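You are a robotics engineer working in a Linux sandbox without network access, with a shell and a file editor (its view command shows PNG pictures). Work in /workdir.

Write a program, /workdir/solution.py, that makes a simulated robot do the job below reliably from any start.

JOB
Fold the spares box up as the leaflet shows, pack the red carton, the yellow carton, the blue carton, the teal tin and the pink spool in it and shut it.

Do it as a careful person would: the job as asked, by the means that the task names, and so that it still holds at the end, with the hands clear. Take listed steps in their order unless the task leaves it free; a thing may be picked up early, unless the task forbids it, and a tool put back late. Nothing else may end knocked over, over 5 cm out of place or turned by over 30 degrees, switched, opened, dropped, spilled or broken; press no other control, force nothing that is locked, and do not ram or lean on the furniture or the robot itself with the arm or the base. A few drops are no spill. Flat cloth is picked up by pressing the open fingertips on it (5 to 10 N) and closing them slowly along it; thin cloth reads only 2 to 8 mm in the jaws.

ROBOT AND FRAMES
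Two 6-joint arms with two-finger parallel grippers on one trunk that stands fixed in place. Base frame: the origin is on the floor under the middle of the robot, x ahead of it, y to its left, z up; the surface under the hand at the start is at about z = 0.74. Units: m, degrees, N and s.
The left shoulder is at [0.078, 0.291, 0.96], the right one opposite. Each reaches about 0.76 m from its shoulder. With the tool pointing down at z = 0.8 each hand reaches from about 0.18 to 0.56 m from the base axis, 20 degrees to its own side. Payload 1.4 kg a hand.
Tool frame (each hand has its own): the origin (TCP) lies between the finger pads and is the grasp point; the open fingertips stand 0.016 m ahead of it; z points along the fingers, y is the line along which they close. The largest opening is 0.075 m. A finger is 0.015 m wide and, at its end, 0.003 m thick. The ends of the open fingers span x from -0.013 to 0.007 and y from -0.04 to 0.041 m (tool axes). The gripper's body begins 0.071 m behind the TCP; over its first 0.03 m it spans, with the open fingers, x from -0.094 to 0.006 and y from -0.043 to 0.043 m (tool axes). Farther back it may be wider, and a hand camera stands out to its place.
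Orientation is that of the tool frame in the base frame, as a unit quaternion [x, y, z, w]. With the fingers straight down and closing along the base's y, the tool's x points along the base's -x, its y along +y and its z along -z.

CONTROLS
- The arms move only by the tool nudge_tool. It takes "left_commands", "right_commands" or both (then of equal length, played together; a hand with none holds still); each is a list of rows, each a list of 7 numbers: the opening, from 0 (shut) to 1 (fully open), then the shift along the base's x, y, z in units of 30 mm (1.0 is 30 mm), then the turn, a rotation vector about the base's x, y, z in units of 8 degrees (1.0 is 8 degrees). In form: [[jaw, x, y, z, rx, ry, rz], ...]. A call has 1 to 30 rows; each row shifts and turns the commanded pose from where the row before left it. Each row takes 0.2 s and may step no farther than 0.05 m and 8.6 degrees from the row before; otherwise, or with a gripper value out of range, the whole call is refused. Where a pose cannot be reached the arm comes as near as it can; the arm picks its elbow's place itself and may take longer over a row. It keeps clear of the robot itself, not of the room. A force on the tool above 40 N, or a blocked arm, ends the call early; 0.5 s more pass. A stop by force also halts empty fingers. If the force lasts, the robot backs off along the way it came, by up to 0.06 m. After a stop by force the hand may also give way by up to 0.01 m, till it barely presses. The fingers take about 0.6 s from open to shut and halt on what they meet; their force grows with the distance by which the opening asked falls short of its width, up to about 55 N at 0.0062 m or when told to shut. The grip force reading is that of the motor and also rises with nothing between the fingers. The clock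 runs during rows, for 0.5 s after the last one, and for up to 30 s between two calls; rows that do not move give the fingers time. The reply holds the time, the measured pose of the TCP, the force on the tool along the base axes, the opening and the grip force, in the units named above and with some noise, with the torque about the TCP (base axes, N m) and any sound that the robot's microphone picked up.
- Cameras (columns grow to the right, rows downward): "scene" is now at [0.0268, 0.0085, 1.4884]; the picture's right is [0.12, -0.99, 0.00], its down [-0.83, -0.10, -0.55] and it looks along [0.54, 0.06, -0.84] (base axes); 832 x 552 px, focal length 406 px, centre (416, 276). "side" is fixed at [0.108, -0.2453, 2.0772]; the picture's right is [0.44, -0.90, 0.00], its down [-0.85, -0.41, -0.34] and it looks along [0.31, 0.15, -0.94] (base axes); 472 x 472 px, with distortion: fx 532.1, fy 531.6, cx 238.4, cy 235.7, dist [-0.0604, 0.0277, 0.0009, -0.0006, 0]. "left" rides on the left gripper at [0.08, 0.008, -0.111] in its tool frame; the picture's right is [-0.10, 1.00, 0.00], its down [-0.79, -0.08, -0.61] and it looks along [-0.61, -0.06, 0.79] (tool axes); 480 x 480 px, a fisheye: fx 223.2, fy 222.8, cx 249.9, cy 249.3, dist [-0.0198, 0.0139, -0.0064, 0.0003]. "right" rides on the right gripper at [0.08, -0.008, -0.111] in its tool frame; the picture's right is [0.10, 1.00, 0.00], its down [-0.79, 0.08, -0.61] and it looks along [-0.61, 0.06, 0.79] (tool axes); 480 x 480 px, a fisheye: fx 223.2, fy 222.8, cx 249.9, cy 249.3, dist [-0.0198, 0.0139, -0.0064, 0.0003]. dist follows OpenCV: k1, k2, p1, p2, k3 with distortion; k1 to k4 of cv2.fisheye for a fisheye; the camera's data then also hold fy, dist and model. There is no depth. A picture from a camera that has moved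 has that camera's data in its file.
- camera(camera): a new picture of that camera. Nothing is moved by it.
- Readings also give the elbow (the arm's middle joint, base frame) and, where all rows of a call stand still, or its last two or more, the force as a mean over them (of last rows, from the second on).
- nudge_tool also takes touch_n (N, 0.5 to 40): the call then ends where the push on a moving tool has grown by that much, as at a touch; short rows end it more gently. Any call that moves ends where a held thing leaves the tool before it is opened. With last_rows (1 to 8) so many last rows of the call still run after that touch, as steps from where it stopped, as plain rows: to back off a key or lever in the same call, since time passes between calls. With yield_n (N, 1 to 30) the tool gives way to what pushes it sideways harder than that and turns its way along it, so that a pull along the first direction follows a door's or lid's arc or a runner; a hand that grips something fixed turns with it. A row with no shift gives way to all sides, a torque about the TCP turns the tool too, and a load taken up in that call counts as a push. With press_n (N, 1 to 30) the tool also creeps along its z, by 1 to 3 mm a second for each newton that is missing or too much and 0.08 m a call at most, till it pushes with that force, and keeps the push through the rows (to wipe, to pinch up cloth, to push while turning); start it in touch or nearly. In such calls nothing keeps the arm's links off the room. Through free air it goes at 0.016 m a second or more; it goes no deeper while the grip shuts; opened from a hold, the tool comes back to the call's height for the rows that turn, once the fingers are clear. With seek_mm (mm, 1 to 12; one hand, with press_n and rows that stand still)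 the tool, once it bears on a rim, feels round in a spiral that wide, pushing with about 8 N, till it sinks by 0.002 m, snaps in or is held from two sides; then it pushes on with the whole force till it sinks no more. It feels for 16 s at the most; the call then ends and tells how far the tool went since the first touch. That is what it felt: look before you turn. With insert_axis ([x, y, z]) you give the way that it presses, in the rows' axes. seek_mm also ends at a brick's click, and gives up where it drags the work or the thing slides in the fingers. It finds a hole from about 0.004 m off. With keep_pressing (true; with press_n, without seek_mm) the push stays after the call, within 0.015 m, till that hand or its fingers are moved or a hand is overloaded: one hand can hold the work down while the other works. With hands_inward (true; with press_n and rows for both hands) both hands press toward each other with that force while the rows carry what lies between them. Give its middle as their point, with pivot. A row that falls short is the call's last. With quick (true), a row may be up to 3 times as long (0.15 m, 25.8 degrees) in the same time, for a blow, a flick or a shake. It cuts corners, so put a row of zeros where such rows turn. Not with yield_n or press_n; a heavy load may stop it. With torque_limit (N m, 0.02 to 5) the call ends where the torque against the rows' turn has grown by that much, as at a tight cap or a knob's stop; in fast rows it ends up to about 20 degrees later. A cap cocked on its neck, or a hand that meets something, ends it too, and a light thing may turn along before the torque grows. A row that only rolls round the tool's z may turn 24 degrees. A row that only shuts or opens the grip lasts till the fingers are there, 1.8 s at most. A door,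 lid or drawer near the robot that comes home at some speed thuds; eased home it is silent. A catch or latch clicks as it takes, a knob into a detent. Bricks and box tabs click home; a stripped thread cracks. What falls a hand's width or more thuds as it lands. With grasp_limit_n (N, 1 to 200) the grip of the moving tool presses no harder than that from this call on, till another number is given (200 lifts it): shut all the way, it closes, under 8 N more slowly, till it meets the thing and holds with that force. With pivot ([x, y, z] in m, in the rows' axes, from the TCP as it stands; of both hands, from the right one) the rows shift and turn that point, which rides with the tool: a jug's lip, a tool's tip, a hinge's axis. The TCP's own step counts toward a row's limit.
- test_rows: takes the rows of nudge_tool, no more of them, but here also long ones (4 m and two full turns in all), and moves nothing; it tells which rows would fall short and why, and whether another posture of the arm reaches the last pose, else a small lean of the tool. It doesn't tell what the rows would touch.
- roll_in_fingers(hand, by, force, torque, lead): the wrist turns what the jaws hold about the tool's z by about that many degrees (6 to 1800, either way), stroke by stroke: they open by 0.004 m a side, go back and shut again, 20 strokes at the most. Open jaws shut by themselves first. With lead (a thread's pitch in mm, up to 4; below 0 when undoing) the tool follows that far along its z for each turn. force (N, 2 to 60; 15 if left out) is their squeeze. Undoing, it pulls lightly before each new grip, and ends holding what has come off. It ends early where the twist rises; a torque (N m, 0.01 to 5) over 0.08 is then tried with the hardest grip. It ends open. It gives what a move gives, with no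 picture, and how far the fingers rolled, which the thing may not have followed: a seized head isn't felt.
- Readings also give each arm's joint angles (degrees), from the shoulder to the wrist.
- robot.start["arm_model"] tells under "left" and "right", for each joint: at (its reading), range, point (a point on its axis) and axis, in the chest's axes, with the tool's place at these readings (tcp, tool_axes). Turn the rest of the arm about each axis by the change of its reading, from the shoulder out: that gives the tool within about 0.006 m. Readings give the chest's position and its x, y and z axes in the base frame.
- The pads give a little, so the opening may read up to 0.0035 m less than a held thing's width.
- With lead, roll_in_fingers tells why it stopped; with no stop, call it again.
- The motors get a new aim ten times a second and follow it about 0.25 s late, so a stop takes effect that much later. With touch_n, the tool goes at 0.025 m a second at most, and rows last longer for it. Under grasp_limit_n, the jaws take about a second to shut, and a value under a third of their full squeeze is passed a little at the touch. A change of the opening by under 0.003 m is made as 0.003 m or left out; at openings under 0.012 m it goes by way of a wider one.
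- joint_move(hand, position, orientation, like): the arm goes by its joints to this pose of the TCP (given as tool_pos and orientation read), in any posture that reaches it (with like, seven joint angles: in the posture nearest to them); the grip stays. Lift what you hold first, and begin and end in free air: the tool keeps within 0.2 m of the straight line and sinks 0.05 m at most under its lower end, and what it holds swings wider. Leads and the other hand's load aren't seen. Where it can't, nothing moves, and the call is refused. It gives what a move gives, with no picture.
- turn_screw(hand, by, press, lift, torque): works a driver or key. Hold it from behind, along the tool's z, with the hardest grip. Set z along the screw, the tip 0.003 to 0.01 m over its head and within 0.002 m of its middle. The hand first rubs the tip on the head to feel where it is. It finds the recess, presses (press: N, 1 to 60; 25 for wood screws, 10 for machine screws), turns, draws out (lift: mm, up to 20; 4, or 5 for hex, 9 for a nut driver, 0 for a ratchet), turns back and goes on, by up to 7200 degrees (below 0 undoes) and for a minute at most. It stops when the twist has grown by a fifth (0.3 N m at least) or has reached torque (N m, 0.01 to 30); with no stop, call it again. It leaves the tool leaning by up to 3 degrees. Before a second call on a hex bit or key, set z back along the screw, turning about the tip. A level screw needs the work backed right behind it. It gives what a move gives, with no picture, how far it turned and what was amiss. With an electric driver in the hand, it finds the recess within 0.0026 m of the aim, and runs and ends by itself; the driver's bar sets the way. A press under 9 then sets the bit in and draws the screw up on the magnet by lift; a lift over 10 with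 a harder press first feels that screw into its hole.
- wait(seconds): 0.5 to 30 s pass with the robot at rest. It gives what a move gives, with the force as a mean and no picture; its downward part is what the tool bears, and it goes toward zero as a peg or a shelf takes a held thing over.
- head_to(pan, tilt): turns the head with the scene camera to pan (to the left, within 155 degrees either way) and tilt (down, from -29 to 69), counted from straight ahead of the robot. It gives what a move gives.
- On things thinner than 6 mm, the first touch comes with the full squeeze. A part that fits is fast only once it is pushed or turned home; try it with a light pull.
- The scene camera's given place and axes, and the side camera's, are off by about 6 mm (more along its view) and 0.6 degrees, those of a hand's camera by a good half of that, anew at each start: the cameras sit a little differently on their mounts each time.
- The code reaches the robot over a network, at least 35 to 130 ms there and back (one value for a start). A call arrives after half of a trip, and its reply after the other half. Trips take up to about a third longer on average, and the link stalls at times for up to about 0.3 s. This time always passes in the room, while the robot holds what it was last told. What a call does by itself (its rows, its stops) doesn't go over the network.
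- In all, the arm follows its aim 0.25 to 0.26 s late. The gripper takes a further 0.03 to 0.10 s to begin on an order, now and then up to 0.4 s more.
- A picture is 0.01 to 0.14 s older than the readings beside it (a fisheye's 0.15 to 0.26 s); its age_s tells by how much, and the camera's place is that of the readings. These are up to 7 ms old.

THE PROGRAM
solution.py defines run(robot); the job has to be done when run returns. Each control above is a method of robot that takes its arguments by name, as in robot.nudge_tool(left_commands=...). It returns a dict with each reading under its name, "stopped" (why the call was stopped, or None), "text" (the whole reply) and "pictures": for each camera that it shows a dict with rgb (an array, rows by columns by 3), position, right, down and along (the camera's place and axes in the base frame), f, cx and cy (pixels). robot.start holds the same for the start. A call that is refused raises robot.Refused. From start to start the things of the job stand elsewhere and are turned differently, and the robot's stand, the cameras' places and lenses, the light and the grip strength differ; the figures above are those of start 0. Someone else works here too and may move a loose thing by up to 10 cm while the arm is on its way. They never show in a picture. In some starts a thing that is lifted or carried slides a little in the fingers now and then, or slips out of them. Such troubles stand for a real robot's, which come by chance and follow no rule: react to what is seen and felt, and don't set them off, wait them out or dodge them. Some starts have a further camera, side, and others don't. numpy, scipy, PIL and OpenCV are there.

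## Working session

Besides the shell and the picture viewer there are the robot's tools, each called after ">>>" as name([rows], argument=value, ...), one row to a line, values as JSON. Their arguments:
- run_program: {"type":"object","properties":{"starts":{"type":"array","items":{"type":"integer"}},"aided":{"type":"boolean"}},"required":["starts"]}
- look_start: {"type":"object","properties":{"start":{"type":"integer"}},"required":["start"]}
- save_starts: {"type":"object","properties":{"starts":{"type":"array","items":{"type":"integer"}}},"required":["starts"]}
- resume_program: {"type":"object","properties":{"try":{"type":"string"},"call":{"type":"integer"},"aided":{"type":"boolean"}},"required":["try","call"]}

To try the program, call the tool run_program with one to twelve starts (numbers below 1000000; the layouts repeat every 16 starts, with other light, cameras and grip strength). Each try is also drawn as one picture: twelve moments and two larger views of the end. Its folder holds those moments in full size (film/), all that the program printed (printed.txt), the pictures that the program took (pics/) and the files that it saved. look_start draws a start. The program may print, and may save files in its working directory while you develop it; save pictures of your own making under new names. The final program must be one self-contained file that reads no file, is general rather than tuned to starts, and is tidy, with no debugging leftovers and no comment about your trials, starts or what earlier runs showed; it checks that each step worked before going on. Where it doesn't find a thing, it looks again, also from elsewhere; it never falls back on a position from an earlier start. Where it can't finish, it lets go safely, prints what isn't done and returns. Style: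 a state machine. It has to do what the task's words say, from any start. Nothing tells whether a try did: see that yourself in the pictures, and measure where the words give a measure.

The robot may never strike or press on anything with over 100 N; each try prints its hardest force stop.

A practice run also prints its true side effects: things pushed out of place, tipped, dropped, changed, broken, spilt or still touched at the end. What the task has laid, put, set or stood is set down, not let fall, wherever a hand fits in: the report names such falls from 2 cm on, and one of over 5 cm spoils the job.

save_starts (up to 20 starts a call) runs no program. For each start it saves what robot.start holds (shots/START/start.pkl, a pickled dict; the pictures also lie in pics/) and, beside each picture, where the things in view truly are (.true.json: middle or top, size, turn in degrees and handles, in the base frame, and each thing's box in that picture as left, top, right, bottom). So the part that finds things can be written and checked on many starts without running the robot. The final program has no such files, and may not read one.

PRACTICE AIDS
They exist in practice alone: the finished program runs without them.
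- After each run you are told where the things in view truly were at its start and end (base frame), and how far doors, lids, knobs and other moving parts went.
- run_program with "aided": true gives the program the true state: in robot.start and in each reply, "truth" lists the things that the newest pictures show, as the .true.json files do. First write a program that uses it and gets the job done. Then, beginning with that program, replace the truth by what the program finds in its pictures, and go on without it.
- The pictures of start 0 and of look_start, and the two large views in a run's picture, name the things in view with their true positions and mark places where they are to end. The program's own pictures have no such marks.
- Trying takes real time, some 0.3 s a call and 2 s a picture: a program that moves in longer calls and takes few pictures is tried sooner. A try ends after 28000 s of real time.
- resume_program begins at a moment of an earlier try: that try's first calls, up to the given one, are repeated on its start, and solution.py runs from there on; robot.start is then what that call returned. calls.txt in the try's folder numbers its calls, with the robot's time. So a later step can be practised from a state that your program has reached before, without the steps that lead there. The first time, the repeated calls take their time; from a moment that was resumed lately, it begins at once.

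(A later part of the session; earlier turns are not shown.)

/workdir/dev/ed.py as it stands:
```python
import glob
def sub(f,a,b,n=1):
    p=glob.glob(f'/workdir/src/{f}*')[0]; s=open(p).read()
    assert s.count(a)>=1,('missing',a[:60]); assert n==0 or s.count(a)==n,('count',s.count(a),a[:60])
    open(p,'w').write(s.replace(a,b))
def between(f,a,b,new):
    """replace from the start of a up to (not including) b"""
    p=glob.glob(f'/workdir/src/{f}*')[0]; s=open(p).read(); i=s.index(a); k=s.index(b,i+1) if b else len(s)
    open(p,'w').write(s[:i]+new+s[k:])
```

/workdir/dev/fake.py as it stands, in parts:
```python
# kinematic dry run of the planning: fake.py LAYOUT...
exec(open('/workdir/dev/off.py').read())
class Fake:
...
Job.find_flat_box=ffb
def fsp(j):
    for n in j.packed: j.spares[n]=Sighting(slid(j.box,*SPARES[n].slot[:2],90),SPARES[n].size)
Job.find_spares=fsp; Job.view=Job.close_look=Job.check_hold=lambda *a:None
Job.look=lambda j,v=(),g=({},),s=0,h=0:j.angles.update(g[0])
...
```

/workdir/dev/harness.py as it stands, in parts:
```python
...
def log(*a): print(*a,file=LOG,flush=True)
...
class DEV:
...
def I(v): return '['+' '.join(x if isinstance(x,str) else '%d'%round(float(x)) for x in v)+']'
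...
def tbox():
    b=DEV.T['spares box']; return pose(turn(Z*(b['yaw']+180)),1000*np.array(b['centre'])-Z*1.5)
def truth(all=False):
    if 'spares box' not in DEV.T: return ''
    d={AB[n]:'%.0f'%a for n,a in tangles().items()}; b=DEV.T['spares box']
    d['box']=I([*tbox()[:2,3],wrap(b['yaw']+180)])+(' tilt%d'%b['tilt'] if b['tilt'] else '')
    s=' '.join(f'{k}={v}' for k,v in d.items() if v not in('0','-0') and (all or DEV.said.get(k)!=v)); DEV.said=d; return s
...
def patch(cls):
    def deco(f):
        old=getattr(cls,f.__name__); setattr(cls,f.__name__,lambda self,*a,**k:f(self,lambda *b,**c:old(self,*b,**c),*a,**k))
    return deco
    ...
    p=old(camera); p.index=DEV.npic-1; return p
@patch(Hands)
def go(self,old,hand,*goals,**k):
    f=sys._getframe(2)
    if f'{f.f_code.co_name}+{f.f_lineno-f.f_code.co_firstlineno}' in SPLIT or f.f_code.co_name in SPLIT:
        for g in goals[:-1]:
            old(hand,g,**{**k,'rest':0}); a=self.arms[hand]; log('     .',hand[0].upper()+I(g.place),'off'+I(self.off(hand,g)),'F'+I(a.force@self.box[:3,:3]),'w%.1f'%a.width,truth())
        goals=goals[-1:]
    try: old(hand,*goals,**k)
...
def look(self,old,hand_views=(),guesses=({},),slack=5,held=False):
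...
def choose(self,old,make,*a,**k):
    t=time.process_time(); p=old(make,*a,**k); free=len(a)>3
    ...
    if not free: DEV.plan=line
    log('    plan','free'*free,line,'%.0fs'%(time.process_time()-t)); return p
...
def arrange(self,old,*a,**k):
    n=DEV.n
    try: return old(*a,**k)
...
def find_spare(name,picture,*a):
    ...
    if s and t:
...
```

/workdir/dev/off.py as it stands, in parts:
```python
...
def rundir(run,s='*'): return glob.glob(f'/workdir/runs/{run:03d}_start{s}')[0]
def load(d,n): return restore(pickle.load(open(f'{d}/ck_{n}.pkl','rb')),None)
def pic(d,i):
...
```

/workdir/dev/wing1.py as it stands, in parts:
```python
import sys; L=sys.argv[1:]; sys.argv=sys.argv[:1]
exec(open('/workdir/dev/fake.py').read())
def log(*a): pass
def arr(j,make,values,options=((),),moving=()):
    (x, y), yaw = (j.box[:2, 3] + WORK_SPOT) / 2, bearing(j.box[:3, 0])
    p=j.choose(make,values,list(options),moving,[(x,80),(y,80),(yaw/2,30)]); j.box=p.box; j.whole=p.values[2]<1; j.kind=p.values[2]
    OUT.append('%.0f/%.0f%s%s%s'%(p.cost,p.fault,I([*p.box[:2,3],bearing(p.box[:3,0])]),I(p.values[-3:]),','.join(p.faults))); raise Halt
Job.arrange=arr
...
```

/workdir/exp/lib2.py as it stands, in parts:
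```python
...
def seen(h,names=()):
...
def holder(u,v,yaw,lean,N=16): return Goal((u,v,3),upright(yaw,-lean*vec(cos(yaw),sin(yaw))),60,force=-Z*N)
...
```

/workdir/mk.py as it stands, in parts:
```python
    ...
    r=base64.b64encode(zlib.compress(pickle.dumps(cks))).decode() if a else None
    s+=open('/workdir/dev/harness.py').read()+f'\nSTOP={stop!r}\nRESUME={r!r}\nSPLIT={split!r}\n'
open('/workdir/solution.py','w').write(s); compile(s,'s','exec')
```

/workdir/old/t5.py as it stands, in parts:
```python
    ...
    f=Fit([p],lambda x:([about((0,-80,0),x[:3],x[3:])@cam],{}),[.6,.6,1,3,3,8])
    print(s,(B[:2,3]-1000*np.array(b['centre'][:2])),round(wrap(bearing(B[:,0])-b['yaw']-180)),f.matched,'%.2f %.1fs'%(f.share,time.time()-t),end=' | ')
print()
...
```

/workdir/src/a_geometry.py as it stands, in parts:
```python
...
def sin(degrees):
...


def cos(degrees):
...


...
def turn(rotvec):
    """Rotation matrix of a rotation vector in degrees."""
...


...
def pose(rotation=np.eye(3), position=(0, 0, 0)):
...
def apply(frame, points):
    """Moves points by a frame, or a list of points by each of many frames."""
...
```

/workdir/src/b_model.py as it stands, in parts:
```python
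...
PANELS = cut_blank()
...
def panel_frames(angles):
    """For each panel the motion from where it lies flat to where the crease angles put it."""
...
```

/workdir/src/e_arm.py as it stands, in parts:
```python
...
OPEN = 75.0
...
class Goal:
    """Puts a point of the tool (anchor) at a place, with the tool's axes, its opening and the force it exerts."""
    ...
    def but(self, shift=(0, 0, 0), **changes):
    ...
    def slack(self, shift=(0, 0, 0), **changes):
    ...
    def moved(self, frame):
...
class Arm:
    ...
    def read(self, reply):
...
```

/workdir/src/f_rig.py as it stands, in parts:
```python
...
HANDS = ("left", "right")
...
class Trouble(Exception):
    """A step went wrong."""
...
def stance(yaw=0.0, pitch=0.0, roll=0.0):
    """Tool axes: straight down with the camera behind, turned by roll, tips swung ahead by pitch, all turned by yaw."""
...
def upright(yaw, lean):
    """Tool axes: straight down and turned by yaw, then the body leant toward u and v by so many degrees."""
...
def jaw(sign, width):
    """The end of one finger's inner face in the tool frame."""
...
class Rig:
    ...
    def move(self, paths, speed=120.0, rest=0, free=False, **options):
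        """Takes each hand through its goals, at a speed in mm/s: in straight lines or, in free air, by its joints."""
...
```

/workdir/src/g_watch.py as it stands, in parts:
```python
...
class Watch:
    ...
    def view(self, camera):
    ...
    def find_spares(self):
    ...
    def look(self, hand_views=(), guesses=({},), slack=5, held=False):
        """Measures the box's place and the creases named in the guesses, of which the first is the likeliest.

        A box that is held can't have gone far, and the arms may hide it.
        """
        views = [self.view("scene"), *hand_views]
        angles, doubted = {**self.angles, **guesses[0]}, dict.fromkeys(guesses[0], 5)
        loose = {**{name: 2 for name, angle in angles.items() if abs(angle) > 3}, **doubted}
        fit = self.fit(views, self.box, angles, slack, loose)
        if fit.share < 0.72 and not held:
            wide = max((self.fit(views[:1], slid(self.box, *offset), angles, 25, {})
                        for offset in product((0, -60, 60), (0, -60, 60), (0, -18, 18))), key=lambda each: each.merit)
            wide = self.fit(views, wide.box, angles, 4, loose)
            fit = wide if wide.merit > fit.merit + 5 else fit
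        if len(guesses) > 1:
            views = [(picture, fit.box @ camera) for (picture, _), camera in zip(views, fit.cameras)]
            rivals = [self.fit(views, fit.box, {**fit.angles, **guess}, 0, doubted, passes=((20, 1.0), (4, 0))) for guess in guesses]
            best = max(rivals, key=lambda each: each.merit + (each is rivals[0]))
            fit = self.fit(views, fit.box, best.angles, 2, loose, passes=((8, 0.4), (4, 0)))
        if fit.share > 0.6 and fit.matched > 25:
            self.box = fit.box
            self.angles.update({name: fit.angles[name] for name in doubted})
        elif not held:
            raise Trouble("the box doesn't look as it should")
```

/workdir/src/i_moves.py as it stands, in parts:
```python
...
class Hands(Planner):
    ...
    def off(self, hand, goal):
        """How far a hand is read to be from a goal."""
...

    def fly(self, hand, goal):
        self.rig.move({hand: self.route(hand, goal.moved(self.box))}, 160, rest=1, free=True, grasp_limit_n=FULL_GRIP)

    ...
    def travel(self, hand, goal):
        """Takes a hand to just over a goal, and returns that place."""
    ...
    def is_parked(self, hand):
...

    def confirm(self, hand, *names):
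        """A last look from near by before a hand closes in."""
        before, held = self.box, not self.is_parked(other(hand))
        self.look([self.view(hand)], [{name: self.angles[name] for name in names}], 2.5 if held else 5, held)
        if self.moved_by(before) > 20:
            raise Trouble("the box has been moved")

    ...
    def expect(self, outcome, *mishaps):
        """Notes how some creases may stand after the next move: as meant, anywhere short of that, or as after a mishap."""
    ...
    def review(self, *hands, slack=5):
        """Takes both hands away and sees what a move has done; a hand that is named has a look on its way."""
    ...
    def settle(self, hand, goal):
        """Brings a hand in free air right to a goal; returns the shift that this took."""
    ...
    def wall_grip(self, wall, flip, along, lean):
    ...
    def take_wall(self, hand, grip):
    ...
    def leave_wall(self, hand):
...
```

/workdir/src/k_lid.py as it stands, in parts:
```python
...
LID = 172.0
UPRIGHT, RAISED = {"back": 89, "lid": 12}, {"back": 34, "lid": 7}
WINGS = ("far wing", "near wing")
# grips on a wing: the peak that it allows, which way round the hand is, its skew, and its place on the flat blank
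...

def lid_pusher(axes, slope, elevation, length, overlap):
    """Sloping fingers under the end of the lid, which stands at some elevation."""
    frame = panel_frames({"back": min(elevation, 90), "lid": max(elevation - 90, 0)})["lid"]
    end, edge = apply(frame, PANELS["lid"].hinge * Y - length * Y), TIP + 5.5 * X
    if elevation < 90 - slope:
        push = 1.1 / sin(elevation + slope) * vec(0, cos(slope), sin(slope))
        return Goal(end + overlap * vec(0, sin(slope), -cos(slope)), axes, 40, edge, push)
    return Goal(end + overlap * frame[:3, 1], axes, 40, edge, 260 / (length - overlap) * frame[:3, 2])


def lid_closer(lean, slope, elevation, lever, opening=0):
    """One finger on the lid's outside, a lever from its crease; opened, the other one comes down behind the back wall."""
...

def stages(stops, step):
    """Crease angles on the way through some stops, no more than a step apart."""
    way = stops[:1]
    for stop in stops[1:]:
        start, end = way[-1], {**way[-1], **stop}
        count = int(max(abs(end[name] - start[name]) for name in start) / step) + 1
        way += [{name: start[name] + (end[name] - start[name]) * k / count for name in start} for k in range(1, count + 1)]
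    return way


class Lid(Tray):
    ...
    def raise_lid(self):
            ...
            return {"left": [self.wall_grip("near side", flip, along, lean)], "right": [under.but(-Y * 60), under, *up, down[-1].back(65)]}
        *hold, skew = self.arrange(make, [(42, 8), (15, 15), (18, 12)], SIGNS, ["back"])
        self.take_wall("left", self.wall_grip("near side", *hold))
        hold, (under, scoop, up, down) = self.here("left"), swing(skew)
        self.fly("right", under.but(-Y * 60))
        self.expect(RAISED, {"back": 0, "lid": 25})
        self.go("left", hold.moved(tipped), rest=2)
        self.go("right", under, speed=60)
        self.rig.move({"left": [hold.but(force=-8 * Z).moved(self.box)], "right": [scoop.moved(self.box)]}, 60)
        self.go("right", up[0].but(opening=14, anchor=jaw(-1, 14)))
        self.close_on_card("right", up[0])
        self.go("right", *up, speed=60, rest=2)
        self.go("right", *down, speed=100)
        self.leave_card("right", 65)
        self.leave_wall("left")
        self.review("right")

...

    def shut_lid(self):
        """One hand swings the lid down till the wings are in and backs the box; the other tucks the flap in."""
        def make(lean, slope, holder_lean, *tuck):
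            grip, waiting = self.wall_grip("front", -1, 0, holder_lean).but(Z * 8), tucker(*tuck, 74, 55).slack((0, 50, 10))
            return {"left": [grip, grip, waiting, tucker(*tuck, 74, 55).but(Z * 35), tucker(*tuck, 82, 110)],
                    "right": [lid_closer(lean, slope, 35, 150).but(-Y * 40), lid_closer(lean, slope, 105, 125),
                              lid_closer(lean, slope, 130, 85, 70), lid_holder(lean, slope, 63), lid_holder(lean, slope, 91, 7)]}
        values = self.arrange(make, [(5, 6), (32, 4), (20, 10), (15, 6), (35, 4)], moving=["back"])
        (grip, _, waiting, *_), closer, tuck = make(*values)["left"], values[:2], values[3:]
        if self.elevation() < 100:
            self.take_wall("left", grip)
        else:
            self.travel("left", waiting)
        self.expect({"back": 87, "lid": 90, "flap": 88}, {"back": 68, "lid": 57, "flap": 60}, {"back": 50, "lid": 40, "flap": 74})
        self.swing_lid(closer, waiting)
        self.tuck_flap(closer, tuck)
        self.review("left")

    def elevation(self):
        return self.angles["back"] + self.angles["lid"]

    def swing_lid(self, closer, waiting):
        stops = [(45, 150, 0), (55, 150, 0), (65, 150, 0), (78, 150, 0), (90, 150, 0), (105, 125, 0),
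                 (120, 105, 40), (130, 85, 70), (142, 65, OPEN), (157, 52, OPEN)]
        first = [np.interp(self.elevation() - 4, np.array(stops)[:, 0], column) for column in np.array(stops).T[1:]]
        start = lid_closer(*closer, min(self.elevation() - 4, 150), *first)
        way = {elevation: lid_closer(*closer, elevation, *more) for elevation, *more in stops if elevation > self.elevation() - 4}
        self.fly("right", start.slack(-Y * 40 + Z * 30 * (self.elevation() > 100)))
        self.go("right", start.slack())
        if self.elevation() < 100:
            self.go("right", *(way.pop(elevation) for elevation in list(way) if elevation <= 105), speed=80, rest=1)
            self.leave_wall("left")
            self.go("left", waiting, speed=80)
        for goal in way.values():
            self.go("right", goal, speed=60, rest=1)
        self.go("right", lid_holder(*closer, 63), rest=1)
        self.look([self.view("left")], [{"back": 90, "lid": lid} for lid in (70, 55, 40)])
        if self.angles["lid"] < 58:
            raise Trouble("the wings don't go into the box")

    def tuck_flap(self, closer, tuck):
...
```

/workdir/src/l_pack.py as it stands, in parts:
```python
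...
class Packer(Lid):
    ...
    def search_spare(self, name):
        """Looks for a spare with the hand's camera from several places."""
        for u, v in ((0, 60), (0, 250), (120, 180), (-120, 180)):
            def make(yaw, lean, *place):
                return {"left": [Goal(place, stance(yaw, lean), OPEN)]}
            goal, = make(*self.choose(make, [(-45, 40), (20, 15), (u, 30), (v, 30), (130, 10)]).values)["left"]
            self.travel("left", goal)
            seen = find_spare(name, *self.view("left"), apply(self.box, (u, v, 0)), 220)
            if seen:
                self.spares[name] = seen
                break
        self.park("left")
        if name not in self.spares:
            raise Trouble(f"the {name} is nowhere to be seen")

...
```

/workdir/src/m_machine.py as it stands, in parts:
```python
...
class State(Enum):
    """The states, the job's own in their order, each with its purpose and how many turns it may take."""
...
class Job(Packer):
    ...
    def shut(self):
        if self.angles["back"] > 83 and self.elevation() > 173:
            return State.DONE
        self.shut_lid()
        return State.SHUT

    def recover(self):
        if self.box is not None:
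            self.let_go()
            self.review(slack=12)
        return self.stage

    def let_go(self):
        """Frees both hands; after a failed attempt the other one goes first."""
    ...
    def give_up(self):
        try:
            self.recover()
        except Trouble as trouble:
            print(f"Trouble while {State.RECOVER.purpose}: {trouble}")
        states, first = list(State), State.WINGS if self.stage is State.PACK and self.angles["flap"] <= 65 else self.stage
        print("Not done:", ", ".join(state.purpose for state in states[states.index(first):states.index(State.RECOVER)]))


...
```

View /tmp/a.png

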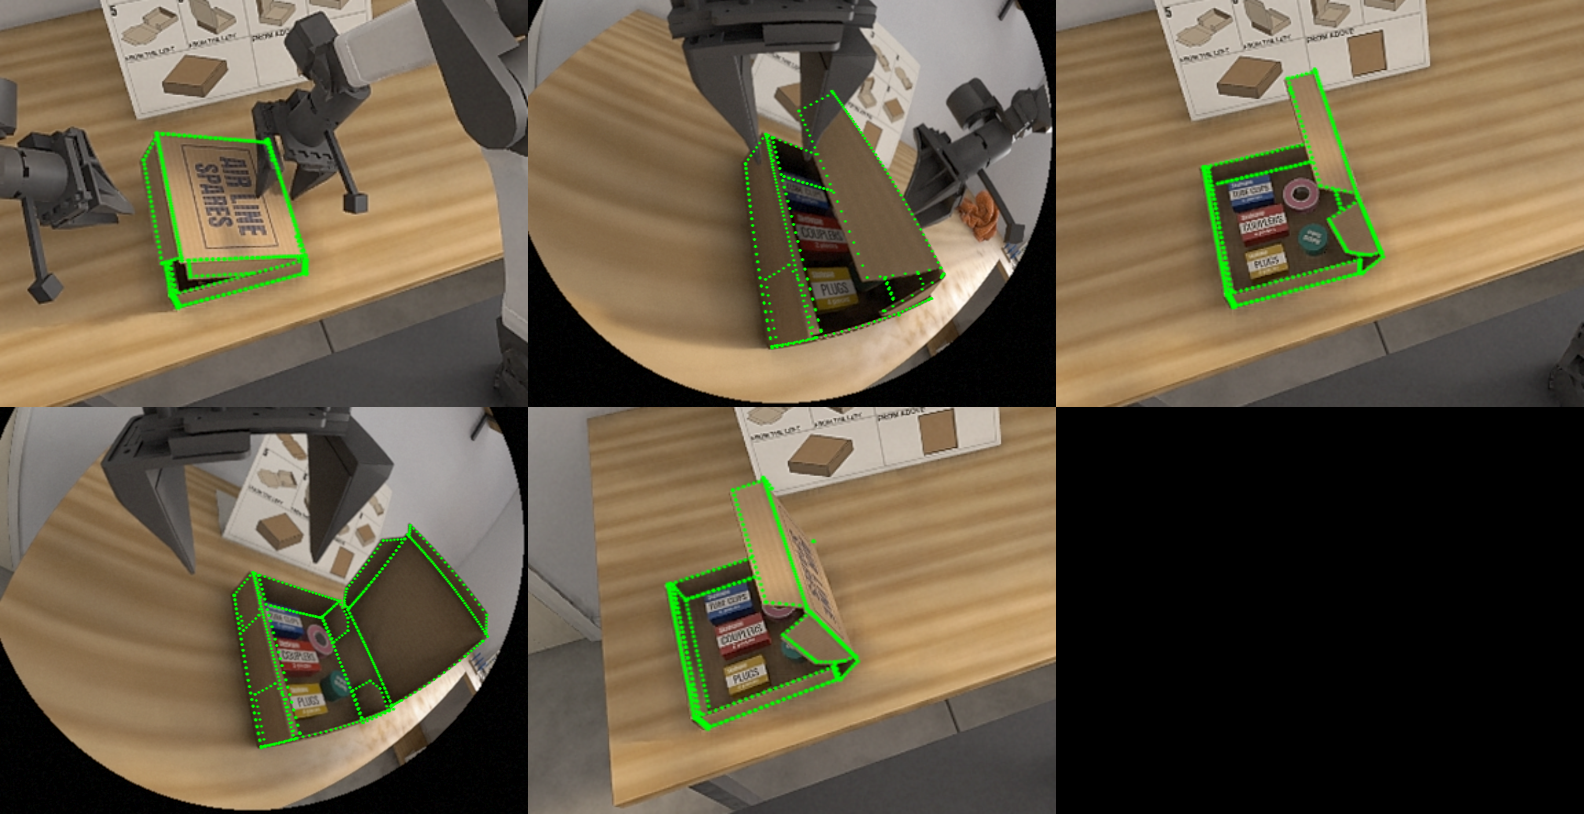

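```bash
cd /workdir && sed -n 1,150p src/d_fit.py; cat /tmp/off/w.txt
```

```text
# ---------------------------------------------------------------- fitting the blank's lines to a picture

class Strokes:
    """The creases and cut edges of the flat blank, in short pieces."""

    def __init__(self):
        lines = [(0, "o", vec(s * 37, 85, CARD), vec(s * 75, 85, CARD)) for s in (-1, 1)]
        for index, panel in enumerate(PANELS.values()):
            lines += [(index, *line) for line in zip(panel.kinds, panel.outline, np.roll(panel.outline, -1, axis=0))]
        rows = []
        for index, kind, a, b in lines:
            a, b = a + 3 * unit(b - a), b - 3 * unit(b - a)
            count = max(1, round(np.linalg.norm(b - a) / 19)) * (kind != "-")
            rows += [(index, kind, a + (b - a) * (i + 0.5) / count, (b - a) / count / 2) for i in range(count)]
        self.panel, self.kind, self.middle, self.half = map(np.array, zip(*rows))

    def placed(self, angles, index):
        """Middles and half lengths of some strokes at the given crease angles."""
        frames = np.array(list(panel_frames(angles).values()))[self.panel[index]]
        middle, half = (np.einsum("nij,nj->ni", frames[:, :3, :3], v[index]) for v in (self.middle, self.half))
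        return middle + frames[:, :3, 3], half


STROKES = Strokes()


class Evidence:
    """For each visible stroke and each offset across it, how much the picture there looks as the stroke should."""
    STEP, BLUR = 0.5, 0.9
    WINDOW = np.arange(-6.25, 6.3, STEP)
    GRAIN, DRIFT = (0.012, 0.007), (0.013, 0.005)  # noise of a profile's steps in either tone: each alone, and together

    def __init__(self, picture, camera, angles, reach, panels):
        self.picture = picture
        eye, view = camera[:3, 3], inverse(camera)

        def show(points):
            return picture.pixels(apply(view, points))
        index = np.flatnonzero(np.isin(STROKES.panel, [NAMES.index(name) for name in panels]))
        middle, half = STROKES.placed(angles, index)
        solid, along = Solid(angles), show(middle + half) - show(middle - half)
        aside = unit(np.cross(half, middle - eye))
        depths = solid.cast(eye, unit(np.vstack([middle + 2.5 * aside, middle - 2.5 * aside]) - eye))[0].reshape(2, -1)
        keep = depths.max(0) > np.linalg.norm(middle - eye, axis=1) - 9
        keep &= picture.shows(show(middle)) & (np.linalg.norm(along, axis=1) > 3)
        self.index, self.offsets = index[keep], np.arange(-reach, reach + 0.1, self.STEP)
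        middle, half, aside = middle[keep], half[keep], aside[keep]
        self.centre, self.across = show(middle), unit(along[keep, ::-1] * [1, -1])
        self.scores = self.clear = np.zeros((0, len(self.offsets)), bool)
        if keep.any():
            aside /= ((show(middle + aside) - self.centre) * self.across).sum(1)[:, None]
            rays = unit(middle[:, None] + aside[:, None] * self.WINDOW[:, None] - eye)
            self.features = solid.cast(eye, rays.reshape(-1, 3))[1].reshape(*rays.shape[:2], -1)
            line = show(middle[:, None] + half[:, None] * np.linspace(-0.9, 0.9, 12)[:, None])
            span = np.arange(self.WINDOW[0] - reach, self.WINDOW[-1] + reach + 0.1, self.STEP)
            grid = line[:, :, None] + self.across[:, None, None] * span[:, None]
            self.rate(picture.sample(grid), picture.shows(grid))

    def rate(self, tones, shown):
        """Scores the odds that a profile's steps come from the expected surfaces rather than from plain card or table."""
        warm = tones[..., 1] + tones[..., 2]
        brown = shown & (np.abs(warm - np.percentile(warm[:, :, warm.shape[2] // 2], 65)) < 0.35)
        self.clear = sliding_window_view(brown.mean(1), len(self.WINDOW), axis=1)[..., 4:-4].min(2) > 0.7
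        self.steps = np.diff(sliding_window_view(tones.mean(1), len(self.WINDOW), axis=1)[..., 2:-2:2])
        basis = np.diff(ndimage.gaussian_filter1d(self.features, self.BLUR / self.STEP, axis=1, mode="nearest")[:, 2:-2:2], axis=1)
        count, odds = basis.shape[1], 0
        apart = np.subtract.outer(np.arange(count), np.arange(count))
        for tone in (0, 1):
            mean, spread = Solid.LOOKS.T[2 * tone:2 * tone + 2]
            plain = self.GRAIN[tone] ** 2 * np.eye(count) + self.DRIFT[tone] ** 2 * np.exp(-(apart / 4) ** 2)
            expected = basis @ mean
            cover = plain + (basis * spread ** 2) @ basis.swapaxes(1, 2) + np.eye(count) * (0.5 * expected[:, None]) ** 2
            odds += likelihood(self.steps[:, :, tone] - expected[:, None], cover) - likelihood(self.steps[:, :, tone], plain[None])
        self.scores = np.tanh(np.logaddexp(odds, -1.5) / 10) * self.clear

    def shifts(self, camera, angles):
        """How far across themselves the strokes move in the picture with another pose."""
        middle = STROKES.placed(angles, self.index)[0]
        return ((self.picture.pixels(apply(inverse(camera), middle)) - self.centre) * self.across).sum(1)


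def likelihood(values, cover, freedom=5):
    """Log density of a heavy-tailed distribution, but for a constant."""
    square = ((values @ np.linalg.inv(cover)) * values).sum(-1)
    return -0.5 * (np.linalg.slogdet(cover)[1][:, None] + (freedom + values.shape[-1]) * np.log1p(square / freedom))


class Fit:
    """Finds the parameters at which the blank's lines best lie on those of some pictures.

    model(x) gives the cameras' poses in the box frame and the crease angles; spread is how far
    each parameter is expected to lie from zero.
    """

    def __init__(self, pictures, model, spread, panels=NAMES, passes=((45, 1.0), (20, 0.4), (5, 0))):
        self.pictures, self.model, self.spread, self.panels = pictures, model, np.asarray(spread, float), panels
        self.x = np.zeros(len(spread))
        self.random = np.random.default_rng(0)
        self.matched, self.share, self.merit, self.error = 0, 0.0, -np.inf, self.spread
        self.seen = dict.fromkeys(NAMES, (0, 0))
        for reach, breadth in passes:
            if not self.linearise(reach):
                break
            if breadth:
                self.search(breadth)
            else:
                self.polish()
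        self.cameras, self.angles = model(self.x)

    def linearise(self, reach):
        cameras, angles = self.model(self.x)
        self.evidence = [Evidence(p, c, angles, reach, self.panels) for p, c in zip(self.pictures, cameras)]
        self.scores = np.vstack([e.scores for e in self.evidence])
        self.offsets = self.evidence[0].offsets
        columns = []
        for step in np.diag(self.spread * 0.01):
            cameras, angles = self.model(self.x + step)
            columns.append(np.concatenate([e.shifts(c, angles) for e, c in zip(self.evidence, cameras)]) / 0.01)
        self.slopes = np.array(columns).T
        return len(self.scores) >= 3

    def search(self, breadth):
        """Cross-entropy search, with the scores blurred as far as the candidates still scatter; then along single lines."""
        now = self.x / self.spread
        mean, cover = np.zeros(len(now)), np.eye(len(now)) * breadth ** 2
        rows = np.arange(len(self.scores))
        widths = vec(0.7, 1.5, 3, 6)
        blurred = np.array([ndimage.gaussian_filter1d(ndimage.maximum_filter1d(
            self.scores, 1 + 2 * int(w), axis=1), w / Evidence.STEP * 0.6, axis=1) for w in widths])

        def ranked(tries, scores):
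            columns = np.clip((tries @ self.slopes.T - self.offsets[0]) / Evidence.STEP + 0.5, 0, len(self.offsets) - 1)
            return tries[np.argsort(0.25 * ((tries + now) ** 2).sum(1) - scores[rows, columns.astype(int)].sum(1))]
        for _ in range(14 * (len(now) > 1)):
            tries = self.random.multivariate_normal(mean, cover, 1200, method="cholesky")
            level = np.abs(np.log((tries[:99] @ self.slopes.T).std(0)[:, None] * 0.35 / widths + 1e-9)).argmin(1)
            best = ranked(tries, blurred[level, rows])[:60]
            mean, cover = best.mean(0), 0.75 * np.cov(best.T) + 0.25 * cover
        loose = np.linalg.inv(self.slopes.T @ self.slopes + np.eye(len(now)))
        for line in [*np.eye(len(now)), *unit(loose), *np.eye(len(now))]:
            mean = ranked(mean + np.linspace(-3, 3, 101)[:, None] * line, blurred[0])[0]
        self.x = (now + mean) * self.spread

    def polish(self):
        """Robust least squares on the nearest peaks."""
        now, step = self.x / self.spread, np.zeros(len(self.x))
        scores = np.maximum(self.scores, 1e-3)
        for width in (2.0, 1.5, 1.0, 1.0):
            shifts = self.slopes @ step
            top = (scores * np.exp(-0.5 * ((self.offsets - shifts[:, None]) / (2 * width)) ** 2)).argmax(1)
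Traceback (most recent call last):
  File "/workdir/dev/wing1.py", line 15, in <module>
    try: j.fold_wing(w) if w!='flap' else j.fold_flap(141)
         ~~~~~~~~~~~^^^
  File "/workdir/src/k_lid.py", line 130, in fold_wing
    self.bend(name, manner, range(1 if self.angles[name] > 35 else 3), [(0, 5), (3, 10), (15, 18)])
    ~~~~~~~~~^^^^^^^^^^^^^^^^^^^^^^^^^^^^^^^^^^^^^^^^^^^^^^^^^^^^^^^^^^^^^^^^^^^^^^^^^^^^^^^^^^^^^^
  File "/workdir/src/k_lid.py", line 108, in bend
    wall, flip, kind, along, lean, *values = self.arrange(
                                             ~~~~~~~~~~~~^
TypeError: arr() takes from 3 to 5 positional arguments but 6 were given
Traceback (most recent call last):
  File "/workdir/dev/wing1.py", line 15, in <module>
    try: j.fold_wing(w) if w!='flap' else j.fold_flap(141)
         ~~~~~~~~~~~^^^
  File "/workdir/src/k_lid.py", line 130, in fold_wing
    self.bend(name, manner, range(1 if self.angles[name] > 35 else 3), [(0, 5), (3, 10), (15, 18)])
    ~~~~~~~~~^^^^^^^^^^^^^^^^^^^^^^^^^^^^^^^^^^^^^^^^^^^^^^^^^^^^^^^^^^^^^^^^^^^^^^^^^^^^^^^^^^^^^^
  File "/workdir/src/k_lid.py", line 108, in bend
    wall, flip, kind, along, lean, *values = self.arrange(
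                                             ~~~~~~~~~~~~^
TypeError: arr() takes from 3 to 5 positional arguments but 6 were given
Traceback (most recent call last):
  File "/workdir/dev/wing1.py", line 15, in <module>
    try: j.fold_wing(w) if w!='flap' else j.fold_flap(141)
         ~~~~~~~~~~~^^^
  File "/workdir/src/k_lid.py", line 130, in fold_wing
    self.bend(name, manner, range(1 if self.angles[name] > 35 else 3), [(0, 5), (3, 10), (15, 18)])
    ~~~~~~~~~^^^^^^^^^^^^^^^^^^^^^^^^^^^^^^^^^^^^^^^^^^^^^^^^^^^^^^^^^^^^^^^^^^^^^^^^^^^^^^^^^^^^^^
  File "/workdir/src/k_lid.py", line 108, in bend
    wall, flip, kind, along, lean, *values = self.arrange(
                                             ~~~~~~~~~~~~^
TypeError: arr() takes from 3 to 5 positional arguments but 6 were given
Traceback (most recent call last):
  File "/workdir/dev/wing1.py", line 15, in <module>
    try: j.fold_wing(w) if w!='flap' else j.fold_flap(141)
         ~~~~~~~~~~~^^^
  File "/workdir/src/k_lid.py", line 130, in fold_wing
    self.bend(name, manner, range(1 if self.angles[name] > 35 else 3), [(0, 5), (3, 10), (15, 18)])
    ~~~~~~~~~^^^^^^^^^^^^^^^^^^^^^^^^^^^^^^^^^^^^^^^^^^^^^^^^^^^^^^^^^^^^^^^^^^^^^^^^^^^^^^^^^^^^^^
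  File "/workdir/src/k_lid.py", line 108, in bend
    wall, flip, kind, along, lean, *values = self.arrange(
                                             ~~~~~~~~~~~~^
TypeError: arr() takes from 3 to 5 positional arguments but 6 were given
Traceback (most recent call last):
  File "/workdir/dev/wing1.py", line 15, in <module>
    try: j.fold_wing(w) if w!='flap' else j.fold_flap(141)
         ~~~~~~~~~~~^^^
  File "/workdir/src/k_lid.py", line 130, in fold_wing
    self.bend(name, manner, range(1 if self.angles[name] > 35 else 3), [(0, 5), (3, 10), (15, 18)])
    ~~~~~~~~~^^^^^^^^^^^^^^^^^^^^^^^^^^^^^^^^^^^^^^^^^^^^^^^^^^^^^^^^^^^^^^^^^^^^^^^^^^^^^^^^^^^^^^
  File "/workdir/src/k_lid.py", line 108, in bend
    wall, flip, kind, along, lean, *values = self.arrange(
                                             ~~~~~~~~~~~~^
TypeError: arr() takes from 3 to 5 positional arguments but 6 were given
Traceback (most recent call last):
  File "/workdir/dev/wing1.py", line 15, in <module>
    try: j.fold_wing(w) if w!='flap' else j.fold_flap(141)
         ~~~~~~~~~~~^^^
  File "/workdir/src/k_lid.py", line 130, in fold_wing
    self.bend(name, manner, range(1 if self.angles[name] > 35 else 3), [(0, 5), (3, 10), (15, 18)])
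    ~~~~~~~~~^^^^^^^^^^^^^^^^^^^^^^^^^^^^^^^^^^^^^^^^^^^^^^^^^^^^^^^^^^^^^^^^^^^^^^^^^^^^^^^^^^^^^^
  File "/workdir/src/k_lid.py", line 108, in bend
    wall, flip, kind, along, lean, *values = self.arrange(
                                             ~~~~~~~~~~~~^
TypeError: arr() takes from 3 to 5 positional arguments but 6 were given
```

```bash
cd /workdir && sed -i 's/moving=()):/moving=(),tol=0):/' dev/wing1.py; (echo 3 5 10 14 0 12 | tr ' ' '\n' | timeout 500 xargs -P2 -I{} python3 dev/wing1.py {} 2>&1 | cut -c1-420 | tail -6 > /tmp/off/w.txt &) ; sed -n 150,172p src/d_fit.py; cat > dev/lk.py <<'EOF'
# lk.py RUN START LOOK...: replay looks offline, printing each fit
import sys; A=sys.argv[1:]
exec(open('/workdir/dev/off.py').read())
d=rundir(int(A[0]),A[1]); L=pickle.load(open(d+'/looks.pkl','rb')); V='v' in A
j=load(d,max(int(p.split('_')[-1][:-4]) for p in glob.glob(d+'/ck_*')))
@patch(Watch)
def fit(self,old,views,box,angles,slack,loose,**k):
    f=old(views,box,angles,slack,loose,**k)
    if V and slack!=25: print('     fit',slack,f.matched,'%.2f %.1f'%(f.share,f.merit),I((f.box-tbox())[:2,3]),I([angles[n] for n in l['guesses'][0]]),'->',I([f.angles[n] for n in l['guesses'][0]]))
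    return f
for k in [int(a) for a in A[2:] if a.isdigit()] or range(len(L)):
    l=L[k]; DEV.T=l['T']; DEV.n=l['n']; views=[(pic(d,i),c) for i,c in l['views']]
    j.view=lambda c:views[0]; j.box,j.angles=l['box'],dict(l['angles'])
    try: j.look(views[1:],l['guesses'],l['slack'])
    except Trouble as e: print(e)
EOF
python3 dev/lk.py 77 13 v 76 78 84 2>&1 | tail -42 | cut -c1-120
```

```text
            top = (scores * np.exp(-0.5 * ((self.offsets - shifts[:, None]) / (2 * width)) ** 2)).argmax(1)
            near = scores * (np.abs(self.offsets - self.offsets[top, None]) < 1.6)
            peaks, strength = near ** 6 @ self.offsets / (near ** 6).sum(1), near.max(1)
            weight = strength / (1 + ((peaks - shifts) / width) ** 2) ** 2
            normal = (self.slopes.T * weight) @ self.slopes / 0.7 ** 2 + np.eye(len(now))
            step = np.linalg.solve(normal, self.slopes.T @ (weight * peaks) / 0.7 ** 2 - now)
        self.x = (now + step) * self.spread
        self.error = np.sqrt(np.diag(np.linalg.inv(normal))) * self.spread
        self.misses = peaks - self.slopes @ step
        self.hits = (np.abs(self.misses) < 1.5) & (strength > 0.15)
        clear = np.concatenate([e.clear[:, len(self.offsets) // 2] for e in self.evidence]) | self.hits
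        panel = np.concatenate([STROKES.panel[e.index] for e in self.evidence])
        self.matched, self.share = int(self.hits.sum()), self.hits.sum() / max(1, clear.sum())
        found = np.where(np.abs(self.offsets - (self.slopes @ step)[:, None]) < 0.8, self.scores, -0.2).max(1)
        self.merit = (found - 0.2 * clear).sum() - 0.1 * ((now + step) ** 2).sum()
        self.seen = {name: (int(self.hits[panel == i].sum()), int(clear[panel == i].sum())) for i, name in enumerate(NAMES)}


def top_view(picture, camera, height, origin, size, pitch):
    """The picture's tones on a level plane, rows along x and columns along y, and where they are known."""
    x, y = np.mgrid[:size[0], :size[1]] * pitch + np.reshape(origin, (2, 1, 1))
    points = apply(inverse(camera), np.dstack([x, y, np.full(x.shape, height)]))
    pixels = picture.pixels(points)
     fit 5 126 0.81 75.9 [1 3] [87 90 88] -> [88 91 88]
     fit 0 128 0.82 74.3 [1 3] [87 90 88] -> [88 91 88]
     fit 0 142 0.74 76.6 [1 3] [71 70 84] -> [64 78 85]
     fit 0 179 0.91 113.4 [1 3] [55 50 81] -> [56 46 83]
     fit 0 149 0.62 62.8 [1 3] [38 30 77] -> [48 27 77]
     fit 0 143 0.56 51.3 [1 3] [22 10 74] -> [43 9 74]
     fit 0 153 0.79 82.1 [1 3] [68 57 60] -> [62 50 59]
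     fit 0 152 0.76 85.8 [1 3] [50 40 74] -> [55 49 72]
     fit 2 187 0.89 117.9 [1 4] [56 46 83] -> [54 48 82]
# 642 look 0 187 0.89 d[3 -1 0] err[1 4 0] BW 54(53) L 48(49) Fl 82(59) 1s
     fit 12 56 0.76 28.4 [0 -5] [87 90 88] -> [89 89 88]
     fit 0 55 0.79 26.6 [0 -5] [87 90 88] -> [91 87 89]
     fit 0 46 0.63 16.8 [0 -5] [71 69 85] -> [67 65 87]
     fit 0 60 0.74 25.5 [0 -5] [54 48 82] -> [65 40 84]
     fit 0 49 0.64 19.5 [0 -5] [68 57 60] -> [66 51 60]
     fit 0 63 0.79 31.7 [0 -5] [50 40 74] -> [67 37 74]
     fit 2 63 0.79 32.6 [0 -4] [67 37 74] -> [66 37 73]
# 660 look 1 63 0.79 d[-1 37 1] err[0 -4 -1] BW 66(53) L 37(51) Fl 73(59) 0s
     fit 12 64 0.79 36.2 [1 -7] [87 90 88] -> [87 91 88]
     fit 0 62 0.79 32.6 [1 -7] [87 90 88] -> [87 91 88]
     fit 0 44 0.67 17.0 [1 -7] [80 72 82] -> [86 71 84]
     fit 0 56 0.62 18.6 [1 -7] [74 53 76] -> [67 49 76]
     fit 0 69 0.73 28.3 [1 -7] [67 35 70] -> [67 35 74]
     fit 0 58 0.64 20.1 [1 -7] [68 57 60] -> [66 51 61]
     fit 0 62 0.55 15.6 [1 -7] [50 40 74] -> [52 43 73]
     fit 2 63 0.84 33.2 [1 -7] [87 91 88] -> [87 91 88]
# 711 look 2 63 0.84 d[0 21 0] err[1 -7 0] BW 87(54) L 91(48) Fl 88(59) 0s
```

```bash
cd /workdir && cat > /tmp/e5.py <<'EOF'
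exec(open('/workdir/dev/ed.py').read())
between('k_','def lid_pusher(','def stages(','''def lid_closer(lean, slope, back, lid, lever, opening=0):
    """One finger on the lid's outside, a lever from its crease; opened, the other one comes down behind the back wall.

    A lid that lies flatter than the fingers rides on them with its end.
    """
    frame = panel_frames({"back": back, "lid": lid})["lid"] @ pose(position=PANELS["lid"].hinge * Y)
    axes, anchor = upright(0, (-lean, -slope)), jaw(1, opening + 5.4 * (back + lid < 140))
    if back + lid < 58:
        ramp = turn(X * (slope - 9))
        return Goal(apply(frame, -LID * Y) - 22 * ramp[:, 2], axes, opening, anchor, 1.2 * ramp[:, 1])
    return Goal(apply(frame, -lever * Y), axes, opening, anchor, 200 / max(lever, 50) * (frame[:3, 2] + 0.2 * frame[:3, 1]))


def lid_holder(lean, slope, lid, press=3.5):
    return lid_closer(lean, slope, 90, lid, 48 / sin(lid), 56).but(force=(0, 2.5, -press))


def tucker(lean, slope, lid, out):
    """One finger on the end of the nearly shut lid and the other one on its flap, so far out from the crease."""
    axes, width = upright(0, (-lean, slope)), 32
    v, z = -91.5 + LID * sin(lid), 52.6 + LID * cos(lid)
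    place = (0, v + out, z + (out - width * axes[1, 1]) * cos(lid) / sin(lid) + width * axes[2, 1])
    return Goal(place, axes, width, jaw(1, width), (0, (out - 13) / 5.5, -1.5))


''')
between('k_','    def shut_lid(self):',None,'''    def shut_lid(self):
        """One hand swings the lid down till the wings are in and backs the box; the other tucks the flap in."""
        def make(lean, slope, holder_lean, *tuck):
            grip, waiting = self.wall_grip("front", -1, 0, holder_lean).but(Z * 8), tucker(*tuck, 74, 15).slack((0, 55, 20))
            return {"left": [grip, grip, waiting, tucker(*tuck, 64, 15).slack(Z * 30), tucker(*tuck, 81, -4)],
                    "right": [lid_closer(lean, slope, 20, 15, 150).but(-Y * 40), lid_closer(lean, slope, 90, 15, 125),
                              lid_closer(lean, slope, 90, 40, 85, 70), lid_holder(lean, slope, 63), lid_holder(lean, slope, 91, 6)]}
        values = self.arrange(make, [(5, 6), (32, 4), (20, 10), (15, 6), (35, 4)], moving=["back"])
        (grip, _, waiting, *_), closer, tuck = make(*values)["left"], values[:2], values[3:]
        self.expect(SHUT, {"back": 54, "lid": 48, "flap": 60}, {"back": 68, "lid": 57, "flap": 74})
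        self.swing_lid(closer, grip, waiting)
        for _ in range(3):
            self.go("right", lid_holder(*closer, 63), rest=1)
            self.look([self.view("left")], [{"back": 90, "lid": lid, "flap": self.angles["flap"]} for lid in (65, 52, 40)] + [TUCKED])
            if self.elevation() < 147:
                raise Trouble("the wings don't go into the box")
            if not self.is_tucked():
                self.tuck_flap(closer, tuck, waiting)
            if self.is_tucked():
                break
        else:
            raise Trouble("the flap doesn't go into the box")
        press = waiting.but(place=(0, 68, 49), force=-3 * Z)
        self.go("left", press.slack(Z * 45), speed=80)
        self.go_both(press, lid_holder(*closer, 91, 6), speed=25, rest=2)
        self.go("right", lid_holder(*closer, 91).slack(), lid_holder(*closer, 91).slack(Z * 70, opening=62))
        self.go("left", press.slack(Z * 30), waiting.but(opening=OPEN), speed=60, rest=3)
        self.angles.update(SHUT)
        self.review("left")

    def elevation(self):
        return self.angles["back"] + self.angles["lid"]

    def is_tucked(self):
        return self.elevation() > 166 and self.angles["flap"] > 82

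    def swing_lid(self, closer, grip, waiting):
        """Raises the back wall before the lid comes down; a lid that has been down before is pushed near its crease."""
        back, lid = self.angles["back"], self.angles["lid"]
        fresh = lid < 28
        up = [lid_closer(*closer, angle, lid + 6, np.interp(angle, (75, 90), (150, 125)) if fresh else 22)
              for angle in np.linspace(back - 10, 90, 7)]
        down = [lid_closer(*closer, 90, *stop) for stop in ((30, 105, 40), (40, 85, 70), (52, 65, OPEN), (67, 52, OPEN))
                if stop[0] > min(lid, 60)]
        if fresh:
            self.take_wall("left", grip)
        else:
            self.travel("left", waiting)
            self.go("left", *(waiting.but(place=(0, v, 25), opening=0) for v in (115, 96)), speed=70)
        if fresh or back < 80:
            self.fly("right", up[0].slack(-Y * 40))
            self.go("right", up[0].slack())
            self.go("right", *up[1:], speed=80, rest=1)
        else:
            self.travel("right", down[0])
        if fresh:
            self.leave_wall("left")
        self.go("left", waiting, speed=80)
        for goal in down:
            self.go("right", goal, speed=60, rest=1)

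    def tuck_flap(self, closer, tuck, waiting):
        """Folds the flap in while it is well over the front wall, following the lid where it gives way, and lowers it."""
        first = min(self.elevation() - 89, 72)
        start = tucker(*tuck, first, 15).slack()
        self.go("left", start.but((0, 45, 30)), speed=80)
        shift = self.settle("left", start.but(Z * 25))
        self.go("left", start.but(shift), rest=1)
        for lid, out in ((first, 4), (first, -3), (72, -4), (75, -5), (78, -5), (81, -4)):
            push, hold = tucker(*tuck, lid, out), lid_holder(*closer, lid - 2)
            self.go_both(push.but(shift), hold, speed=30)
            shift = np.clip(shift - 0.6 * (self.off("left", push) - Y * min(self.off("right", hold)[1], 0)), -15, 15)
        self.go("right", lid_holder(*closer, 84), speed=30, rest=1)
        self.go("left", tucker(*tuck, 81, 30).slack(Z * 25), waiting, speed=50, rest=1)
        self.look([self.view("left")], [TUCKED, {"back": 90, "lid": 79, "flap": 70}], held=True)


''')
sub('k_','WINGS = ("far wing"','TUCKED, SHUT = {"back": 89, "lid": 84, "flap": 92}, {"back": 87, "lid": 90, "flap": 88}\nWINGS = ("far wing"')
sub('k_','''self.rig.move({"left": [hold.but(force=-8 * Z).moved(self.box)], "right": [scoop.moved(self.box)]}, 60)''','self.go_both(hold.but(force=-8 * Z), scoop, speed=60)')
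sub('i_','''    def fly(self''','''    def go_both(self, left, right, speed, rest=0):
        self.rig.move({"left": [left.moved(self.box)], "right": [right.moved(self.box)]}, speed, rest)

    def fly(self''')
sub('i_','''    def confirm(self''','''    def look_out(self, u, v):
        """Takes the left hand to where its camera has a view from over a place."""
        def make(yaw, lean, *place):
            return {"left": [Goal(place, stance(yaw, lean), OPEN)]}
        goal, = make(*self.choose(make, [(-45, 40), (20, 15), (u, 30), (v, 30), (130, 10)]).values)["left"]
        self.travel("left", goal)

    def confirm(self''')
between('l_','            def make(yaw, lean, *place):','            seen = find_spare(name, *self.view("left"), apply','            self.look_out(u, v)\n')
sub('m_','''            self.review(slack=12)
''','''            if len(self.calibrated) == len(HANDS):
                self.look_out(0, 170)
            self.review(*(hand for hand in HANDS if not self.is_parked(hand)), slack=12)
''')
sub('m_','''        if self.angles["back"] > 83 and self.elevation() > 173:
            return State.DONE
''','''        if self.is_tucked() and self.angles["back"] > 83 and self.elevation() > 173:
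            self.find_spares()
            if not any(seen.match > 0.5 for seen in self.spares.values()):
                return State.DONE
            self.guesses = [{"back": 54, "lid": 48, "flap": flap} for flap in (74, 60)]
            raise Trouble("spares are still to be seen")
''')
sub('m_','''        try:
            self.recover()
        except''','''        try:
            if self.box is not None:
                self.let_go()
        except''')
sub('g_','{**fit.angles, **guess}, 0, doubted, passes=((20, 1.0), (4, 0))) for guess in guesses]','{**fit.angles, **guess}, max(slack - 5, 0), doubted, passes=((20, 1.0), (4, 0)))\n                      for guess in guesses]')
s=open('/workdir/dev/harness.py').read()
s=s.replace("@patch(Watch)\ndef fit(","""@patch(Hands)
def go_both(self,old,l,r,**k):
    f=sys._getframe(2)
    try: old(l,r,**k)
    finally: log('   ',DEV.n,f'{f.f_code.co_name}+{f.f_lineno-f.f_code.co_firstlineno}',*(h[0].upper()+I(g.place)+'off'+I(self.off(h,g))+'F'+I(self.arms[h].force@self.box[:3,:3]) for h,g in zip(HANDS,(l,r))),truth())
@patch(Watch)
def fit(""")
open('/workdir/dev/harness.py','w').write(s)
s=open('/workdir/dev/fake.py').read()
s=s.replace("def fsp(j):\n","def fsp(j):\n    if j.elevation()>150: j.spares={}; return\n")
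open('/workdir/dev/fake.py','w').write(s)
EOF
python3 /tmp/e5.py; grep -n 'rig.move({"left"\|rig.move({hand: \[' src/j_tray.py; cat /tmp/off/w.txt; python3 dev/lk.py 77 13 76 78 80 84 2>&1 | tail -4 | cut -c1-120
```

```text
269:        self.rig.move({"left": [shut.moved(self.box)], "right": [holder.slack(Z * 12).moved(self.box)]}, 60)
# 660 look 1 47 0.54 d[0 0 0] err[0 -41 -2] BW 54(53) L 48(51) Fl 82(59) 1s
the box doesn't look as it should
# 677 look 2 74 0.84 d[0 23 0] err[1 -5 0] BW 66(52) L 37(51) Fl 72(59) 1s
# 711 look 3 73 0.76 d[0 20 0] err[1 -8 0] BW 67(54) L 35(48) Fl 76(59) 1s
```

```bash
cd /workdir && cat > /tmp/e6.py <<'EOF'
exec(open('/workdir/dev/ed.py').read())
sub('g_','self.fit(views, fit.box, best.angles, 2','self.fit(views, best.box, best.angles, 2')
sub('j_','self.rig.move({"left": [shut.moved(self.box)], "right": [holder.slack(Z * 12).moved(self.box)]}, 60)','self.go_both(shut, holder.slack(Z * 12), speed=60)')
EOF
python3 /tmp/e6.py; python3 dev/lk.py 77 13 76 78 80 84 2>&1 | tail -4 | cut -c1-120; sleep 100; cat /tmp/off/w.txt
```

```text
# 642 look 0 187 0.89 d[3 -1 0] err[1 4 0] BW 54(53) L 48(49) Fl 82(59) 1s
# 660 look 1 82 0.89 d[-2 54 1] err[1 13 0] BW 42(53) L 60(51) Fl 82(59) 0s
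# 677 look 2 72 0.85 d[1 32 1] err[1 5 1] BW 64(52) L 36(51) Fl 71(59) 1s
# 711 look 3 85 0.92 d[0 30 0] err[0 2 0] BW 54(54) L 48(48) Fl 71(59) 1s
3 29 fa0:1/0[450 -116 -45][-2 4 17] ne2:5/0[408 -130 -10][0 7 13] ne0:1/0[429 -102 -15][-2 0 7] fl1:1/0[438 -107 -6][18 0 1]
5 29 fa0:3/0[457 -137 -49][0 12 17] ne2:5/0[404 -143 -6][0 2 16] ne0:1/0[451 -143 -27][-1 1 17] fl1:1/0[381 -130 -1][28 0 3]
10 29 fa1:5/0[405 -110 -24][0 3 22] fa0:1/0[441 -88 -38][1 3 26] ne2:5/0[405 -117 -8][0 7 13] ne0:1/0[431 -93 -14][-2 0 6] fl1:1/0[444 -88 -10][29 0 2]
14 29 fa1:6/0[393 -131 -19][1 3 30] fa0:31/7[412 -112 -30][6 5 46]rjoints ne2:5/0[411 -136 -13][0 3 15] ne0:0/0[401 -126 -16][2 1 16] fl1:0/0[401 -141 -10][18 -1 0]
0 29 fa0:2/0[445 -87 -41][-2 4 25] ne2:5/0[435 -95 -8][2 3 13] ne0:0/0[441 -87 -13][-2 0 7] fl1:1/0[447 -97 -7][29 0 2]
12 29 fa0:2/0[460 -162 -52][-2 4 14] ne2:5/0[465 -174 -18][0 11 10] ne0:0/0[463 -172 -29][1 3 19] fl1:0/0[460 -170 -27][21 0 1]
```

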